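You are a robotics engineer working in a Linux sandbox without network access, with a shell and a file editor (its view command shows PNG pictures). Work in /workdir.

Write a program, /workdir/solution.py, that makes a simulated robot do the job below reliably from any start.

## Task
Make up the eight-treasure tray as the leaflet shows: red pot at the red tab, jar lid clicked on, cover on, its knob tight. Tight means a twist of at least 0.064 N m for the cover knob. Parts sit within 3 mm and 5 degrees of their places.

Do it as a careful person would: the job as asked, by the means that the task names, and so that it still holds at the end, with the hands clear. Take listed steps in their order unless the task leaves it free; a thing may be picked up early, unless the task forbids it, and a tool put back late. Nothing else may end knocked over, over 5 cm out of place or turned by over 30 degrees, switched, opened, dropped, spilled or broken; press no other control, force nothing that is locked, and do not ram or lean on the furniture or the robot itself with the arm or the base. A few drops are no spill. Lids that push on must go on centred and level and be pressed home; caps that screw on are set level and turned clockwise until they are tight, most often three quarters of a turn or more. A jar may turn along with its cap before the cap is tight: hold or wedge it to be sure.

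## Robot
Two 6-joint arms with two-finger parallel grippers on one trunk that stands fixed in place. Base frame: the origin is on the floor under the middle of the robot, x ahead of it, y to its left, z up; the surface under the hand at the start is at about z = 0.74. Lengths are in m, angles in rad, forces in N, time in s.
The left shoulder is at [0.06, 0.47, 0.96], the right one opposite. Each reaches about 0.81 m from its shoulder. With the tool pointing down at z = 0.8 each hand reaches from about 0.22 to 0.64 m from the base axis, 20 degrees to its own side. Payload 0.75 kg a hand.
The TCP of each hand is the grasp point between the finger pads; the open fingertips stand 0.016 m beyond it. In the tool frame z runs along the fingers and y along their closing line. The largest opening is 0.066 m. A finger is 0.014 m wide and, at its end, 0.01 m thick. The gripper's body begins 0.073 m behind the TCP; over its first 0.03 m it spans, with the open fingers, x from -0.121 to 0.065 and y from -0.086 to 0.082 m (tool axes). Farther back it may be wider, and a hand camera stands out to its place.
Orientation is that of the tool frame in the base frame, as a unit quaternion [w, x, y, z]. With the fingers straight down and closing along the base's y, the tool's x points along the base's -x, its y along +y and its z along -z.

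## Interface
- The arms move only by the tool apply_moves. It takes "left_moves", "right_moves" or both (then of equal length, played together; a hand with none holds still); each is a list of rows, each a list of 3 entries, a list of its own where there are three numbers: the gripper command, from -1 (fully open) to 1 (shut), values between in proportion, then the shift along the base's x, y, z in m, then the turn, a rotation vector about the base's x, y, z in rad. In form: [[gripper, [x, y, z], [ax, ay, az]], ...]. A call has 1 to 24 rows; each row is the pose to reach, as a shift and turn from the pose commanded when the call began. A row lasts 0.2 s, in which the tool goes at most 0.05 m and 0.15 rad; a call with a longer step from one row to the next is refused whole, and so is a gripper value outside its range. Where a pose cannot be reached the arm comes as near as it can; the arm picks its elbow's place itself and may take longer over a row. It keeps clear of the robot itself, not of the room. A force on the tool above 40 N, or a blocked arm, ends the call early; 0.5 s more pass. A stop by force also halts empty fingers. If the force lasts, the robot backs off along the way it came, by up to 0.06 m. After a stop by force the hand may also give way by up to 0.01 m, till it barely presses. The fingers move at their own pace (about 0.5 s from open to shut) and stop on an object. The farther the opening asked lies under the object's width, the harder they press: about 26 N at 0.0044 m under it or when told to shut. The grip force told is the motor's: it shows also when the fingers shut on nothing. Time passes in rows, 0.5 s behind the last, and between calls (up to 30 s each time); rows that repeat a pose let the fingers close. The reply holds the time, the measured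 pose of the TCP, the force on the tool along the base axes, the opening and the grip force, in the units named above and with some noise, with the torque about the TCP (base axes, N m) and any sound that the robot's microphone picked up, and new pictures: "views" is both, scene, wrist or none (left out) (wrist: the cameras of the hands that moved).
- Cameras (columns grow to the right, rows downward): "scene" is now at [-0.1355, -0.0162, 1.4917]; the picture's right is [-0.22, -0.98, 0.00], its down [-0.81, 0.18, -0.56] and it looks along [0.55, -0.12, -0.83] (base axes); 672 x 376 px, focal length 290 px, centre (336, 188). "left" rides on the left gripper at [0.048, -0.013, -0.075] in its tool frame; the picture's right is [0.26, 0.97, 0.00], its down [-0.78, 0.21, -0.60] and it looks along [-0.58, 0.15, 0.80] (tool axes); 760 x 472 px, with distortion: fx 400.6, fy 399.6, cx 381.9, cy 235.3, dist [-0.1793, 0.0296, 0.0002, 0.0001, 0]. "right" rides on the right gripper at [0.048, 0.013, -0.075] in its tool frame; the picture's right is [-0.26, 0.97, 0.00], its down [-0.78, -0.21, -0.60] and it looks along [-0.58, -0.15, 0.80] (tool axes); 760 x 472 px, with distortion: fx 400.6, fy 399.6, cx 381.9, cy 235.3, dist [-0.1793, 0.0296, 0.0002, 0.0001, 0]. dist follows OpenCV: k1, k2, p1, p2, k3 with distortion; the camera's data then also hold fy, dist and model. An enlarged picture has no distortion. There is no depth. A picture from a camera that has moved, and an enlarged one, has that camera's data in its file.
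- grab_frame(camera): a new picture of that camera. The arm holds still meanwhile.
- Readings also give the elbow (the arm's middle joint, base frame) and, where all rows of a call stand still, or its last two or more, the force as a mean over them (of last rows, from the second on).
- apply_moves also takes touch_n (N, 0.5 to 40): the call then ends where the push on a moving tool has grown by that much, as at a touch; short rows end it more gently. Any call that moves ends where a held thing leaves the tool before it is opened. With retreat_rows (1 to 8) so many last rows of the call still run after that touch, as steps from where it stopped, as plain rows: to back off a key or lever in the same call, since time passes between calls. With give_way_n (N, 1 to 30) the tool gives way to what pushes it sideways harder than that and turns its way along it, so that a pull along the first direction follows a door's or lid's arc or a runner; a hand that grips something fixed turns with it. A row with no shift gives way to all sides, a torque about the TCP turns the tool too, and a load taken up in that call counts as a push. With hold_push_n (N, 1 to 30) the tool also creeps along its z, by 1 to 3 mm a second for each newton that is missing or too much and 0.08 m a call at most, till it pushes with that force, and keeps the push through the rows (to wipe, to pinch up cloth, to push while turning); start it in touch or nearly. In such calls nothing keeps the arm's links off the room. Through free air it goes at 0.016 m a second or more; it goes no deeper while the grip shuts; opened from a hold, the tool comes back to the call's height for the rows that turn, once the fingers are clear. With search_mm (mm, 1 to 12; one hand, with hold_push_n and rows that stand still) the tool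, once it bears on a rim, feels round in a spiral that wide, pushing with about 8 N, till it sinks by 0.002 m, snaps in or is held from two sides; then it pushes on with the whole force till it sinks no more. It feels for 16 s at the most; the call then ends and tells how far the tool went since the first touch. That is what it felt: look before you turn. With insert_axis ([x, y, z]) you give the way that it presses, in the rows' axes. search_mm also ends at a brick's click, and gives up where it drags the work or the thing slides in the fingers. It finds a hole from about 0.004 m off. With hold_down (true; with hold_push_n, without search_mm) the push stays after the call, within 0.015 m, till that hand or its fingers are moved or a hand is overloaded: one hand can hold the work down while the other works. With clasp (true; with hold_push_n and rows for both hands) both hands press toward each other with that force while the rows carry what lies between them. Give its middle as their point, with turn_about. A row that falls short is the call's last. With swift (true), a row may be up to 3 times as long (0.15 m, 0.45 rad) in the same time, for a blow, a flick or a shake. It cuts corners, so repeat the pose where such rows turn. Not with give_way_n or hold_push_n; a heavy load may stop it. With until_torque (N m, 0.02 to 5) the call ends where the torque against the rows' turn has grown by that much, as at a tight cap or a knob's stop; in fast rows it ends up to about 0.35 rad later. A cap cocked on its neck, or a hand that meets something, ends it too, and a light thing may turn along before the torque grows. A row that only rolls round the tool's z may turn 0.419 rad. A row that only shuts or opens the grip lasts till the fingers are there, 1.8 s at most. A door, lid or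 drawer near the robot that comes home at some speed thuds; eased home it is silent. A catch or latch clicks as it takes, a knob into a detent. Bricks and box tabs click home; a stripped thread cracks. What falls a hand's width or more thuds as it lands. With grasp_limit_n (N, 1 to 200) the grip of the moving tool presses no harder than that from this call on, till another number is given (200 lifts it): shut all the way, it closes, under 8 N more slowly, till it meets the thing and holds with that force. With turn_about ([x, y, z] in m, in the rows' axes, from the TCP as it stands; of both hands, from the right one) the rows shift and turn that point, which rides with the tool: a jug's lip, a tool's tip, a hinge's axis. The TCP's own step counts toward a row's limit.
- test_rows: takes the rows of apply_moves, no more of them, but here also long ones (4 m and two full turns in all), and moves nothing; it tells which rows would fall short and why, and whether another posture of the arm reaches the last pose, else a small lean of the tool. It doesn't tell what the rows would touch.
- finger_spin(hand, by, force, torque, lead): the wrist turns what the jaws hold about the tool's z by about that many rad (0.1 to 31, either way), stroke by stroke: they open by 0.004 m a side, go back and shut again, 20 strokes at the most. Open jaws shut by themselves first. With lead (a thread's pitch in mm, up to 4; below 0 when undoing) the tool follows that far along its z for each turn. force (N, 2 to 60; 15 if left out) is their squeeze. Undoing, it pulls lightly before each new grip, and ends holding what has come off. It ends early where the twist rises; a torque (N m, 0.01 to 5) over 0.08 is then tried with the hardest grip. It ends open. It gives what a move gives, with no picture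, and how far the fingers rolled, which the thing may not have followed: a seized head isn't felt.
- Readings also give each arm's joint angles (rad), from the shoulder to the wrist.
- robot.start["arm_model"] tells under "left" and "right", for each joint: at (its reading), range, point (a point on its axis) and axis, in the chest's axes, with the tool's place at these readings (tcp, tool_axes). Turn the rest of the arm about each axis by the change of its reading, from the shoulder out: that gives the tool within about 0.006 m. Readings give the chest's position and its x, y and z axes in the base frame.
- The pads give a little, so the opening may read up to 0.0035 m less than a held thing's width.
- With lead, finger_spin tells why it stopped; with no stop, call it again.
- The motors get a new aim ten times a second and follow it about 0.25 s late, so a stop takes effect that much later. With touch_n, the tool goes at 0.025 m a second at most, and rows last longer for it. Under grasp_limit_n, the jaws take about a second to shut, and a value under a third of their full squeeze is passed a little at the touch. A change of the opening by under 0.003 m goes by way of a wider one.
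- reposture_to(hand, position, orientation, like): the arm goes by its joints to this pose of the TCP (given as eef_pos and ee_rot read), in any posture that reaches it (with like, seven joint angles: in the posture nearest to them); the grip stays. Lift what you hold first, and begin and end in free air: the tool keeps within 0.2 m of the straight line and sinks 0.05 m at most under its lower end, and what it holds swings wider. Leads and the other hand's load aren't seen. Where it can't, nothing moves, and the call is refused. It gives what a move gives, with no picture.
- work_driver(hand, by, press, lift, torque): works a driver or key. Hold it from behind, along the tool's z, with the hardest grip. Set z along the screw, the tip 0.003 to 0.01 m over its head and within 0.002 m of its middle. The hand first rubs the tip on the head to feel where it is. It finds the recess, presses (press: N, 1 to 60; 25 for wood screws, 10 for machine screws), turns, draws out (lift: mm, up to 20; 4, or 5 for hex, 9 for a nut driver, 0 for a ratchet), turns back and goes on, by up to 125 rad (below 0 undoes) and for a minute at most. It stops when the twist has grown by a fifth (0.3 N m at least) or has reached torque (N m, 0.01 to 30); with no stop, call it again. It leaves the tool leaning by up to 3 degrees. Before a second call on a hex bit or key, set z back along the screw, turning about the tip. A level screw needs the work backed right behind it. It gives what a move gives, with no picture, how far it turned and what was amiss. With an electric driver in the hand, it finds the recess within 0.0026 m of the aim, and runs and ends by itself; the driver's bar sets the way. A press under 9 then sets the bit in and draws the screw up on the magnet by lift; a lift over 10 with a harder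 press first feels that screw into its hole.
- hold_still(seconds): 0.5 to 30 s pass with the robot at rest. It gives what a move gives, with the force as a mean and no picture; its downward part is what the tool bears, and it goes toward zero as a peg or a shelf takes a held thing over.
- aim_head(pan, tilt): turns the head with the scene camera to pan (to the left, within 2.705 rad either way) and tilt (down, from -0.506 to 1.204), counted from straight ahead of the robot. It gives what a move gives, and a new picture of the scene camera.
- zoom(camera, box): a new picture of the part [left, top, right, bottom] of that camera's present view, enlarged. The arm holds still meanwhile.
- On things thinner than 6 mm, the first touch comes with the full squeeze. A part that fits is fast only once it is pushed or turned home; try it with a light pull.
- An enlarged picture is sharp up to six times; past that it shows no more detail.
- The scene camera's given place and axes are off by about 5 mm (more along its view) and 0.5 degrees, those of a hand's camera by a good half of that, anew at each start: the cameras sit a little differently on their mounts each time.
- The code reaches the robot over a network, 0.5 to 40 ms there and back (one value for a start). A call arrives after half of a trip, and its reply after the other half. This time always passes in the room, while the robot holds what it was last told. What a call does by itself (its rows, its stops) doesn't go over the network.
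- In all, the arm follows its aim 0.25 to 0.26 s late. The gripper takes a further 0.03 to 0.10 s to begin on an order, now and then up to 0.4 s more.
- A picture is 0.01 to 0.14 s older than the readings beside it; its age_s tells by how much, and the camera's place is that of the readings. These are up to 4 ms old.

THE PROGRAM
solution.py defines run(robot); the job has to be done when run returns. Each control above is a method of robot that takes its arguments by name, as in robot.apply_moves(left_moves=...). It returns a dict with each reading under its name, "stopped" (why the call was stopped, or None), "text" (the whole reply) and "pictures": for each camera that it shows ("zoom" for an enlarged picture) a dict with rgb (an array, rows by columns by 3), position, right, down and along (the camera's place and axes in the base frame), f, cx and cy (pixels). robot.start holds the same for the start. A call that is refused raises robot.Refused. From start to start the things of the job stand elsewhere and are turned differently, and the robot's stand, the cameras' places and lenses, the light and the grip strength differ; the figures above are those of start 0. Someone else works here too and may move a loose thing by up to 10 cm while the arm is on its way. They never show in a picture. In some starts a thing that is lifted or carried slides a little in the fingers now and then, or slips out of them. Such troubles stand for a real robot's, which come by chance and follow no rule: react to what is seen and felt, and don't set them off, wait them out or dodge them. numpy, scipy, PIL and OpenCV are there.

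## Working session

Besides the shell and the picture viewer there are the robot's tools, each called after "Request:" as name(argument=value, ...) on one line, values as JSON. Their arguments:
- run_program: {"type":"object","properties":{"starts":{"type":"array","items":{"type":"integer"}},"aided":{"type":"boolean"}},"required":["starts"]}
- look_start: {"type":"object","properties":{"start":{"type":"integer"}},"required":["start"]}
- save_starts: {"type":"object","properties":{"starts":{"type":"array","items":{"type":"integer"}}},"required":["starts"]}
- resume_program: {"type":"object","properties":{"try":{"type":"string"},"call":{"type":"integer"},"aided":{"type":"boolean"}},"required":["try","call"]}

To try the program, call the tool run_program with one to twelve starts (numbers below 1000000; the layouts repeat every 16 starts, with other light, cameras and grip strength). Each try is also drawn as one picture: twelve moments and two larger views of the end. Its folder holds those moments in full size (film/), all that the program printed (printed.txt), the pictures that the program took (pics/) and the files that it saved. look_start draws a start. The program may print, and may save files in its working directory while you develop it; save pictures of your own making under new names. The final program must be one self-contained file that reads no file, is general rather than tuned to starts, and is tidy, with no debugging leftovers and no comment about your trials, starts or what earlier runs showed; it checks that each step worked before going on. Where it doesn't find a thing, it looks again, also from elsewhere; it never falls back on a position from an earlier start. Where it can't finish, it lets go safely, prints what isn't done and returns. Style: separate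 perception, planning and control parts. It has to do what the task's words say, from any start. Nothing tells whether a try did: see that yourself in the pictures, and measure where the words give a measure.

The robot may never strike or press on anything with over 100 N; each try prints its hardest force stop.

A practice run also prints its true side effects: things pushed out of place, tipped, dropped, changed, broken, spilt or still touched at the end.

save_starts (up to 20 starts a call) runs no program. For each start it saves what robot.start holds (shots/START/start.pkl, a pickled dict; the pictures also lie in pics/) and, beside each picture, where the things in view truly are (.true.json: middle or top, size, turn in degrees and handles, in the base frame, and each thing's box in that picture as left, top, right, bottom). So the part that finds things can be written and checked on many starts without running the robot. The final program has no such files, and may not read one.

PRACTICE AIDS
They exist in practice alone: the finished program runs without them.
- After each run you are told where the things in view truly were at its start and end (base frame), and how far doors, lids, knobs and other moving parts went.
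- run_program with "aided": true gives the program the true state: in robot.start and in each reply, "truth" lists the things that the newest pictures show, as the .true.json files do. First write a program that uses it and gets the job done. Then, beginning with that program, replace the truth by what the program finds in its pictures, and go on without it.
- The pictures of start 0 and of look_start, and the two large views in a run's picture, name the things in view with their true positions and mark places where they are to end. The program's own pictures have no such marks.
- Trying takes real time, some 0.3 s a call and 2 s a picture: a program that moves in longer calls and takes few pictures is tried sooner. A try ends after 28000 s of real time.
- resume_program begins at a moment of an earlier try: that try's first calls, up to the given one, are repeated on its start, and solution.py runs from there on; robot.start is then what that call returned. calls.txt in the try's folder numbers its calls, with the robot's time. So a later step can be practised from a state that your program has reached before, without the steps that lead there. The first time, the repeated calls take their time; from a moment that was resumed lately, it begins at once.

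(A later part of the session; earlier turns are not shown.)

```bash
cd /workdir; cp -r src tmp/src_v8; python3 -m pyflakes --version; python3 -m pycodestyle --version; python3 -m black --version; for n in 120 125 130 135 140; do echo $n $(cat src/*.py | awk -v n=$n 'length>n' | wc -l); done; cat dev/hooks.py; cat dev/ed.py; ls dev; nproc
```

```text
120 83
125 45
130 20
135 7
140 1


# ---- development only ----
import pickle, time
np.set_printoptions(precision=1, suppress=True, linewidth=220)
_N = [0]
_LOG = open('dev.txt', 'w')
def say(*a):
    print(*a, file=_LOG, flush=True)
def mm(v): return np.round(np.asarray(v) * 1e3, 1)
def show(T): return '%s %s' % (mm(T[:3, 3] - TABLE_Z * UP), np.round(vector_of(T[:3, :3]) / DEG, 1))
def draw(view, fit, scale=1):
    im = np.clip(view.image * 190, 0, 255).astype(np.uint8)[..., ::-1].copy()
    im[view.blind > 0] = im[view.blind > 0] * 0.7 + [60, 0, 0]
    for s in fit.sightings:
        if s.view is not view: continue
        px, _ = s.in_picture(); m, w = s.misses(2.0); ok = (abs(m) < 1.3) & (w > 0.15)
        for u, o in zip(px, ok):
            cv2.circle(im, tuple(np.round(u * 16).astype(int)), 14, (0, 255, 0) if o else (255, 0, 255), -1, cv2.LINE_AA, 4)
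    return im
_NAMES = {'tray': 'lacquer tray', 'cover': 'tray cover'}
def true_of(link, thing):
    for t in link.readings.get('truth') or []:
        if t['name'] == _NAMES.get(thing.name, thing.name.replace(' pot', ' snack pot')): return t
Eyes.hand_view = property(lambda self: self.last_views[0])
_look = Eyes.look
_PICS = []
def look(self, arm, *doubtful, with_head=False):
    before = arm.tool; t0 = time.process_time()
    state = dict(poses=[t.pose for t in self.kit.things], placed=[t.placed for t in self.kit.things], side=arm.side, shoulder=arm.chain.shoulder, joints=arm.joints, gap=arm.gap,
                 cal=(arm.calibration.state.copy(), arm.calibration.covariance.copy(), arm.calibration.last_joints), mount=arm.mount, hold=arm.hold,
                 load=arm.load and arm.load.name, doubtful=[t.name for t in doubtful])
    head = (self.head.pose, self.head.doubt, {k: (v if k != 'rgb' else v.shape) for k, v in self.head_picture.items()}); _PICS.clear()
    amiss = _look(self, arm, *doubtful, with_head=with_head); _N[0] += 1
    enc = lambda p: {k: (v if k != 'rgb' else cv2.imencode('.png', v)[1]) for k, v in p.items()}
    if with_head: state.update(head=head, zoom=enc(_PICS[-1][0]['zoom']))
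    state.update(picture=enc(_PICS[-1 - with_head][0][arm.side]), white=self.hand_view.white, truth=_PICS[-1][1],
                 after=[t.pose for t in self.kit.things], camera=self.hand_view.camera.pose)
    pickle.dump(state, open('look%03d.pkl' % _N[0], 'wb'))
    cv2.imwrite('look%03d.jpg' % _N[0], np.vstack([np.pad(draw(v, self.fit), ((0, 0), (0, 760 - v.size[0]), (0, 0))) for v in self.fit.views]))
    d = twist_between(before, arm.tool)
    say('  look%03d t=%.0f %s corr' % (_N[0], self.link.readings['time_s'], arm.side), mm(d[:3]), np.round(d[3:] / DEG, 1), 'sd', mm(np.sqrt(np.diag(self.hand_view.camera.covariance))[:3]),
        ' '.join('%s:%d/%d' % (t.name.replace('seed ', '').replace('jar ', '').replace('cover ', '')[:3], self.fit.support(t)[0], self.fit.expected(t)) for t in self.kit.found() if self.fit.expected(t) > 10),
        'AMISS %s' % [t.name for t in amiss] if amiss else '', '%.1fs' % (time.process_time() - t0))
    return amiss
Eyes.look = look
def tsay(link, *things):
    for th in things:
        t = true_of(link, th)
        say('     ', th.name, 'est', show(th.pose) if th.pose is not None else None, 'true', t and (t['centre'], t['yaw'], t['tilt'], t['foot_top_z']))
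_call = Link.call
def call(self, control, **a):
    r = _call(self, control, **a); _N.append(0)
    if control == 'grab_frame' and (g := np.mean(r['pictures'][a['camera']]['rgb'].min(axis=2) >= 250)) > 0.05: say('    glare %.2f' % g)
    if control in ('zoom', 'grab_frame'): _PICS.append((r['pictures'], r.get('truth')))
    extra = [l for l in r['text'].split('\n') if not l.startswith(('time_s', 'left_', 'right_', 'chest', 'head pan', 'left joints', 'right joints', 'taken')) and l.strip()]
    if (extra and control != 'zoom') or r.get('stopped'): say('  call', len(_N) - 1, control, r.get('stopped'), extra)
    return r
Link.call = call
def traced(cls, name):
    f = getattr(cls, name)
    def g(self, *a, **k):
        leg = a[0] if a and isinstance(a[0], Leg) else None
        say('[%d] %s' % (len(_N) - 1, name), '%s %s lean %.0f %s' % (leg.thing.name, leg.arm.side, np.arcsin(leg.grip[2, 0]) / -DEG, '' if leg.spot is None else show(leg.spot)) if leg and name in ('reach',) else '')
        r = f(self, *a, **k)
        if leg and name in ('take', 'let_go', 'lower_in'):
            say('   ', name, 'done gap %.1f' % (leg.arm.gap * 1e3), 'F', leg.arm.reading('contact_force'), 'h %.1f' % (self.height_of(leg) * 1e3) if name == 'lower_in' else 'rel ' + show(raised(inverse(self.goal_of(leg)) @ leg.thing.pose, TABLE_Z)) if name == 'let_go' else ''); tsay(self.eyes.link, leg.thing)
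        return r
    setattr(cls, name, g)
for _n in ('reach', 'take', 'let_go', 'lower_in', 'press_lid', 'run_down', 'tighten', 'get_clear'): traced(Hands, _n)
_settle = Arm.settle
def settle(self, pose, *a, **k):
    n = len(_N); m = self.miss(pose); _settle(self, pose, *a, **k); say('    settle %.1f -> %s in %d' % (m * 1e3, mm(twist_between(self.tool, pose)), len(_N) - n))
Arm.settle = settle
_JOB = []
_ji = Job.__init__
def ji(self, robot): _ji(self, robot); _JOB.append(self)
Job.__init__ = ji
def save_state(H):
    st = dict(things=[(t.pose, t.placed) for t in H.kit.things], foreign=H.eyes.foreign, bench=np.packbits(H.planner.bench), head=(H.eyes.head.pose, H.eyes.head.doubt, {k: (v if k != 'rgb' else v.shape) for k, v in H.eyes.head_picture.items()}),
              arms=[{k: v for k, v in vars(a).items() if k not in ('link', 'load', 'chain', 'calibration')} | dict(cal={k: v for k, v in vars(a.calibration).items() if k != 'chain'}, load=a.load and a.load.name) for a in H.arms],
              readings={k: v for k, v in H.eyes.link.readings.items() if k not in ('pictures', 'truth')}, working=H.working and H.working.side, sounds=H.eyes.link.sounds, shifted=_JOB[-1].tray_shifted, settled=_JOB[-1].tray_settled)
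    pickle.dump(st, open('state%d.pkl' % (len(_N) - 1), 'wb'))
def load_state(robot, blob):
    import base64, zlib
    st = pickle.loads(zlib.decompress(base64.b64decode(blob)))
    link = Link(robot); link.readings = st['readings'] | link.readings; kit = Kit(); eyes = Eyes(link, kit); eyes.foreign = st['foreign']
    eyes.head = Body(st['head'][0], doubt=st['head'][1]); eyes.head_picture = st['head'][2] | dict(rgb=np.full(st['head'][2]['rgb'], 128, np.uint8))
    for t, (p, pl) in zip(kit.things, st['things']): t.pose, t.placed = p, pl
    arms = []
    for d in st['arms']:
        a = Arm.__new__(Arm); vars(a).update(d); a.link = link; a.chain = Chain(a.side, link.readings); a.calibration = Calibration(a.chain); vars(a.calibration).update(d['cal'])
        a.load = next((t for t in kit.things if t.name == d['load']), None); arms.append(a)
    pl = Planner(kit, arms, eyes); pl.bench = np.unpackbits(st['bench'])[:pl.bench.size].reshape(pl.bench.shape)
    H = Hands(kit, arms, eyes, pl); H.working = next((a for a in arms if a.side == st['working']), None); link.sounds = st.get('sounds', [])
    _N.extend([0] * RESUME_AT)
    eyes.seen.update(kit.things[1:]); job = Job.__new__(Job); job.link, job.kit, job.eyes, job.arms, job.planner, job.hands = link, kit, eyes, arms, pl, H
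    job.ready = True; job.failures = collections.Counter(); job.knob_tight = False; job.tray_shifted = st.get('shifted', np.zeros(3)); job.tray_settled = st.get('settled', kit.tray.pose[:3, 3])
    _JOB.append(job)
    return job
_reach = Hands.reach
def reach(self, leg): save_state(self); _reach(self, leg)
Hands.reach = reach
_MOVES = []
_follow = Arm.follow
def follow(self, path, speed, force=np.zeros(3), free=True):
    rec = dict(side=self.side, q0=self.joints, aim0=self.chain.solve(self.aim), path=np.array(path), speed=speed, force=force, free=free, bias=self.bias.copy(), load=self.load and self.load.name, call=len(_N), shoulder=self.chain.shoulder)
    _follow(self, path, speed, force, free)
    rec.update(q1=self.joints, aim1=self.chain.solve(self.aim), F=self.reading('contact_force'), T=self.reading('torque')); _MOVES.append(rec)
    if np.any(force): say('     push', -force[2], self.reading('contact_force'), mm(self.tool[:3, 3]))
    if not free and self.load and self.load.name == 'cover knob' and speed == 0.015: say('     hop h %.1f' % (_JOB[-1].hands.height_of(Leg(self.load, self, None, 0.01)) * 1e3), mm((self.tool @ self.hold - _JOB[-1].kit.place_of(self.load))[:3, 3]), self.reading('contact_force'))
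    if len(_MOVES) % 10 == 0: pickle.dump(_MOVES, open('moves.pkl', 'wb'))
Arm.follow = follow
_glance = Eyes.glance
def glance(self, middle, load=None):
    t0 = time.process_time(); moved = _glance(self, middle, load); say('  glance', [t.name for t in moved], '%.1fs' % (time.process_time() - t0)); tsay(self.link, *moved); return moved
Eyes.glance = glance
_twist = Arm.twist
def twist(self):
    t = _twist(self); say('    twist %.3f gap %.1f grasp %.1f' % (t, self.gap * 1e3, self.reading('grasp_force'))); return t
Arm.twist = twist
_tb = Hands.turn_back
def tb(self, leg):
    _tb(self, leg); k, c, t = (true_of(self.eyes.link, x) for x in (self.kit.knob, self.kit.cover, self.kit.tray))
    say('    stroke: travel %.1f' % (self.kit.knob_travel() * 1e3), k and (k['centre'], k['yaw'], k['foot_top_z'][0]), c and (c['yaw'], c['tilt']), t and (t['centre'], t['yaw']))
Hands.turn_back = tb
_st = Planner.strokes
def strokes(self, knob):
    leg, swing = _st(self, knob); say('strokes', leg.arm.side, 'swing %.0f' % (swing / DEG)); return leg, swing
Planner.strokes = strokes
_sv = Eyes.survey
def survey(self):
    before = [t.pose for t in self.kit.things]; t0 = time.process_time(); _sv(self); say('[%d] survey %.1fs' % (len(_N) - 1, time.process_time() - t0))
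    if any(b is not None for b in before): tsay(self.link, *[t for t, b in zip(self.kit.things, before) if b is None or t.pose is None or length((b - t.pose)[:3, 3]) > 0.005])
Eyes.survey = survey
_fd = Eyes.find
def find(self, things, views):
    t0 = time.process_time(); s = _fd(self, things, views)
    if things: say('  find', len(views), ['%s %.2f %s' % (t.name, v, t.pose is not None and show(t.pose)) for t, v in s.items() if len(s) < 5 or v < 0.8], '%.1fs' % (time.process_time() - t0))
    return s
Eyes.find = find
_print = print
def print(*a, **k):
    _print(*a, **k)
    if 'file' not in k: say('PRINT', len(_N) - 1, *a)
def edit(p,*pairs):
    p='/workdir/'+p; s=open(p).read()
    for a,b in pairs:
        assert s.count(a)>=1,(p,a)
        s=s.replace(a,b)
    open(p,'w').write(s)
def between(p,a,b,new):
    p='/workdir/'+p; s=open(p).read(); i=s.index(a); j=s.index(b,i) if b else len(s)
    open(p,'w').write(s[:i]+new+s[j:])
a1.py
a2.py
a3.py
a4.py
a5.py
a6.py
base.py
base2.py
e2.py
e3.py
e4.py
ed.py
f1.py
f2.py
f3.py
f4.py
fl.py
g1.py
g10.py
g11.py
g12.py
g13.py
g2.py
g3.py
g4.py
g5.py
g6.py
g7.py
g8.py
g9.py
geo.py
geo2.py
h1.py
h2.py
h3.py
hooks.py
k1.py
kin.py
la.py
la2.py
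lk.py
m1.py
m2.py
mk.sh
mont.py
mt.py
mt2.py
p1.py
p2.py
q1.py
q2.py
q3.py
q4.py
q5.py
q6.py
q7.py
res.py
rl.py
rp.py
s1.py
s2.py
s3.py
s4.py
sf.py
sf2.py
sim.py
st.py
sv.py
t1.py
t2.py
t3.py
t4.py
t5.py
t6.py
t7.py
t8.py
t9.py
tr.py
w1.py
w2.py
x1.py
x2.py
x3.py
x4.py
x5.py
x6.py
x7.py
x8.py
x9.py
xd.py
xl.py
xr.py
xs.py
xv.py
2
python3.13: No module named pyflakes
python3.13: No module named pycodestyle
python3.13: No module named black
```

```bash
cd /workdir; awk 'length>120 {print FILENAME":"FNR": "$0}' src/*.py | cut -c5- 
```

```text
05_chain.py:46:         """The joints for one tool pose or an array of them; beyond the arm's reach the elbow comes out overstretched."""
05_chain.py:60:                          np.arccos(np.clip(hand[..., 0, 0], -1, 1)), np.arctan2(hand[..., 0, 1], hand[..., 0, 2])], axis=-1)
15_models.py:26:     return Shape([Solid(np.vstack([top, top * [1, 1, 0]]), paint, gloss=0.25), Solid(fin, paint)], [Border(top, paint, fold=True), *sills])
15_models.py:34:     lip = [(0.1126, TRAY_LEDGE), (0.1126, 0.0266), (0.1114, 0.0286), (0.1088, 0.0286), (0.1085, 0.0283), (0.1085, TRAY_LEDGE)]
15_models.py:36:     return Shape([Solid(np.vstack([octagon(0.1175, 0), octagon(0.1175, 0.004)]), "black", lambda a, b: a[2] + b[2] < 0.001, 0.004),
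15_models.py:37:                   *octagon_walls([(a, z) for a in (0.1085, 0.1175) for z in (0.004, TRAY_LEDGE)], "black", TRAY_LEDGE - 0.001),
15_models.py:38:                   *octagon_walls(lip, "gold", TRAY_LEDGE + 0.001), *octagon_walls(ridge(0.0305), "gold", TRAY_FLOOR + 0.001),
15_models.py:63:     return Shape([Solid(turned_body([(0.0142, 0.0103), (0.0147, 0.0108), (0.0147, 0.025), (0.0142, 0.0255)], 24), "red", None, 0.0015),
15_models.py:83:     return Shape(Solid(np.vstack(sections[k:k + 2]) * [1, side, 1], None if k else "black", lambda a, b: max(a[2], b[2]) > 0, 0.001)
15_models.py:93:     blocks = [box(*(np.linspace(low, high, 2 + int((high - low) / step)) for (low, high), step in zip(block, (0.025, 0.025, 0.06))))
20_vision.py:90:         return np.all((pixels >= margin) & (pixels <= self.size - 1 - margin), axis=-1) & (self.blind[rows, columns] == 0)
20_vision.py:109:         """How well each pixel matches a paint, from 0 to 1. Where the picture's red is clipped, hues lie farther from red."""
20_vision.py:119:                 match = (ramp(np.abs(from_red - np.clip(from_red, 0, 16 * self.clipped)), 1.5 * tolerance, 0.75 * tolerance)
20_vision.py:124:                 match = np.maximum(match, ramp(blue / (cv2.morphologyEx(blue, cv2.MORPH_CLOSE, np.ones((11, 11))) + 0.01), 0.88, 0.72))
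22_things.py:48:     patch of colour by which it is first found. `lookalikes` are moves in its own frame after which it looks much the same.
22_things.py:51:     For a fall: `sides` are the azimuths of the sides on which it can lie, and `deck` is the height at which other things
22_things.py:82:         self.tray = Thing("tray", tray_shape(), np.pi / 4, ("black", 0.22, 0.015), Handle((0, 0.1125, 0.014), [0.009] * 2, 0.008))
22_things.py:96:         self.knob = Thing("cover knob", knob_shape(), 0, ("red", 0.03, 0.02), Handle((0, 0, 0.011), [0.029] * 24, 0.007),
22_things.py:116:         return tab + [other for other in self.loose() if other is not thing and other.blot[0] in LIKE_PAINTS.get(thing.blot[0], ())]
22_things.py:141:         return (length(offset[:2, 3]) < 0.003 and lowest < offset[2, 3] < 0.003 and tilt_of(offset) < (8 if thing is self.lid else 4) * DEG
24_search.py:16:     """The places where a view has a patch of the thing's colour and size, other than the decoys; each with its score."""
24_search.py:35:     """Rotations in which a thing may have come to rest after a fall: level, leaning on something, on a side or on its head."""
24_search.py:46:                             if cv2.pointPolygonTest(footprint(other), view.on_level(pixel, level + 0.012)[:2], True) > -0.005])
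24_search.py:65:     for contrast, body in sorted(trials, key=lambda trial: -trial[0])[:16 if fallen else 5 if thing.period > np.pi else 1]:
24_search.py:76:     """Tries the thing's model in a pose, and leaning out of it to all sides. Gives the best pose and the share of its edges found."""
24_search.py:89:     """A pose in which the thing looks much as in a given one and suits the views clearly better, with the share of its edges
24_search.py:108:     return pose_of(view.on_level(view.project(place), place[2] - lowest + np.clip(lowest, TABLE_Z, level + 0.02 * (level > TABLE_Z))),
24_search.py:113:     """Where the thing stands on the table according to the views, if given not far from a place; or None. If it may have
26_calibration.py:20:         return twisted(np.eye(4), whole, self.chain.shoulder), lasting + changing, twisted(np.eye(4), local, np.zeros(3))
28_eyes.py:34:         pixels = np.clip(whole.project(box((-reach_x, reach_x), (-reach_y, reach_y), (0.02,)) + [*middle[:2], TABLE_Z]), 0, whole.size)
28_eyes.py:50:         """Checks from the head on what stands round a place. Gives the things that it finds elsewhere than they were."""
28_eyes.py:60:         """Looks for things anew: first as they stand on the table, then, if they were seen before, as they may lie after
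28_eyes.py:95:         return max(anywhere, fitted_round(thing, kit.place_of(thing), views, kit.others(thing)), key=lambda trial: trial[1])
28_eyes.py:105:             fit.slide([(view, group)], 0.12 * view.focal[0] / length(tray.pose[:3, 3] - view.eye), step=3.0).refine((12, 7, 4, 3))
28_eyes.py:115:         things = [group[0] for group in self.groups(fit.sought) if fit.expected(*group) >= 25 and fit.support(*group)[1] < 0.5]
28_eyes.py:142:         return [[thing for thing in things if leader in (thing, thing.carrier)] for leader in things if leader.carrier not in things]
28_eyes.py:207:         """Fits the things to the hand's view as they are expected and, while that leaves anything unexplained, after wider
28_eyes.py:208:         searches with the camera rolled a little; then to all views together. Gives the fit and what stays unexplained."""
28_eyes.py:209:         camera, ignored, trials = views[0].camera, [thing for thing in self.kit.mirroring() if thing not in doubtful], []
28_eyes.py:219:             shares = {group[0]: fit.support(*group)[1] for group in self.groups(things) + [[thing] for thing in doubtful if thing.placed]
30_planner.py:14:         solids = [carry(thing.pose, solid.corners) for thing in things for solid in thing.shape.solids + thing.shape.glass]
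30_planner.py:19:         self.tight, self.roomy, self.foreign = self.grown(heights, margin), self.grown(heights, 0.012), self.grown(foreign, 0.01)
30_planner.py:28:         return cv2.dilate(np.where(heights > 0, heights + margin, -0.002), cv2.getStructuringElement(cv2.MORPH_ELLIPSE, (size, size)))
30_planner.py:86:             return pose_of(handle.place + (0.004 * np.cos(lean) + 0.005 * abs(np.sin(lean))) * UP - rotation @ PAD, rotation)
30_planner.py:100:                            + 0.5 * ramp(joints[..., 4], 0.7, 0.35) ** 2 + 0.25 * joints[..., 3] ** 2 + 0.02 * joints[..., 5] ** 2)
30_planner.py:106:         """The strain of tool poses, with more for coming near anything and for being like poses that brought trouble."""
30_planner.py:111:             costs[possible] += np.where(tight > 0, np.inf, ramp(roomy, 0, 0.012) + 1.5 * np.sqrt(intruding) + 0.3 * intruding)
30_planner.py:118:         """The next leg of a thing's way to its place or, where the table is too crowded for any way, one that makes room."""
30_planner.py:134:         site, (grips, widths), gap = self.site_without(thing, despite), self.grips(thing.handle), thing.handle.widest_gap
30_planner.py:164:             onward = (there + deliver[:, None]).min(axis=(0, 2, 3), initial=np.inf if kept_free is None else 4 * self.SPOT_COST)
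30_planner.py:172:         """The leg that sets a fallen thing upright on a free spot or, failing that, lays it down so that this can be done."""
30_planner.py:200:             chosen = [g for g in np.flatnonzero((widths == width) & (slopes[:, 2] < -0.3) & (np.abs(slopes[:, 1]) < 0.65))
30_planner.py:203:                 costs[k][:, chosen] = self.costs(arm, poses[:, None] @ grips[chosen], gap, site) + 3 * slopes[chosen, 1] ** 2
30_planner.py:209:         starts, ends = (carry(tool, hand_points(round(gap, 3))) for tool in (grip, inverse(pose) @ backed(pose @ grip, 0.08)))
30_planner.py:223:         """Some free poses of a thing that rests on the table in a given way, and the cost of the room that it has in each."""
30_planner.py:227:         return np.array([standing(places[s], self.AZIMUTHS[y]) @ rest for s, y in free]).reshape(-1, 4, 4), room[tuple(free.T)]
30_planner.py:230:         """New, free places for a thing that rests in a given way, and the cost of the room that it has there in each azimuth."""
30_planner.py:239:         wanted &= np.linalg.norm((table_grid(Site.CELL) - carry(thing.pose, thing.handle.place))[..., :2], axis=-1) > 0.008
30_planner.py:259:             path = arm.chain.solve(np.array([twisted(pose, np.r_[0, 0, 0, share * tip], pose[:3, 3] - Chain.HAND * pose[:3, 2])
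30_planner.py:267:         """Runs of joint angles by which the tool goes up as far as needed, over everything on the way, and down to a pose."""
30_planner.py:272:                 [raised(pose, share * max(0, level - pose[2, 3])) for share in np.linspace(0, 1, 6)]))) for pose in (start, goal))
30_planner.py:298:         return raised(view, max(0.0, self.site_without().depths(view[None], points)[1, 0], self.over_everything(view, points) - view[2, 3]))
30_planner.py:302:         """A pose from which a hand's camera sees a place of the table past the fingers; for a far place it leans outward."""
30_planner.py:309:         """A shift of the tray that brings all its free places within easy reach and keeps it close to where it stood, and the
30_planner.py:315:             tight, roomy = Site(filled, 0 * self.eyes.foreign).depths(poses, hand_points(round(thing.handle.widest_gap, 3)))[:2]
30_planner.py:322:                 worst = max(min((self.strain(arm, shifted(poses, shift)) + near).min() for arm in self.arms) for poses, near in tools)
30_planner.py:324:                 in_way = [thing for thing in kit.loose() if shift.any() and cv2.intersectConvexConvex(outline, footprint(thing))[0] > 0]
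30_planner.py:325:                 options.append((min(worst, 20) + 0.5 * shift.any() + 15 * length(shift) + 0.8 * len(in_way) + 3 * (away > 0.044), shift, in_way))
30_planner.py:331:         cells = np.clip((places - WORK_AREA[0]) / Eyes.FOREIGN_CELL, 0, np.array(self.eyes.foreign.shape) - 1).astype(int)
30_planner.py:347:                 costs = sum(self.costs(arm, shifted(tray.pose, way) @ poses, tray.handle.widest_gap, site) for way in (0 * shift, shift))
30_planner.py:363:         """The leg by which the knob on its stud is gripped for a stroke, and how far the hand can turn it from there."""
40_arm.py:19:         self.sounds += [line[len("heard:"):].strip() for line in reply["text"].splitlines() if line.startswith("heard:")]
40_arm.py:95:         steps = np.maximum(np.linalg.norm(np.diff(places, axis=0), axis=1), 0.25 * np.abs(np.diff(path, axis=0)).max(axis=1))
50_skills.py:48:         """Looks at a thing that may have moved a little, and makes sure that nothing round it has been put elsewhere. Where
50_skills.py:207:         """Lowers the load to a height, and works it round a little if it catches on an edge. Tells whether it got there."""
50_skills.py:241:         middle, way = carry(start, inverse(leg.grip)[:3, 3]), np.r_[pull - THREAD_PITCH * angle / (2 * np.pi) * UP, -angle * UP]
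50_skills.py:256:         """Runs the knob down its stud until a whole turn brings it hardly any lower. The grip is so light that the fingers
50_skills.py:262:             self.turn(leg, swing, 0.12, force=1.5, pull=np.clip(0.3 * (home - self.kit.tray.pose[:3, 3]), -0.003, 0.003))
50_skills.py:284:             felt = felt + 1 if any(twist - friction > self.TIGHT_TWIST for twist in self.twists(leg, min(swing, 60 * DEG))) else 0
60_job.py:60:             if tries[step.words] > self.MOST_TRIES or any(self.failures[thing] > self.MOST_FAILURES for thing in step.things):
60_job.py:103:         """Looks for a thing with the hands, from one place after another, until it shows well; keeps what suits best."""
60_job.py:128:             self.hands.move_to_spot(self.planner.route(thing, shifted(self.kit.place_of(thing), shift), self.planner.swept(shift)))
60_job.py:134:         """Brings a thing to its place, or one step nearer to it. If there is no way, the tray's place is thought over."""
```

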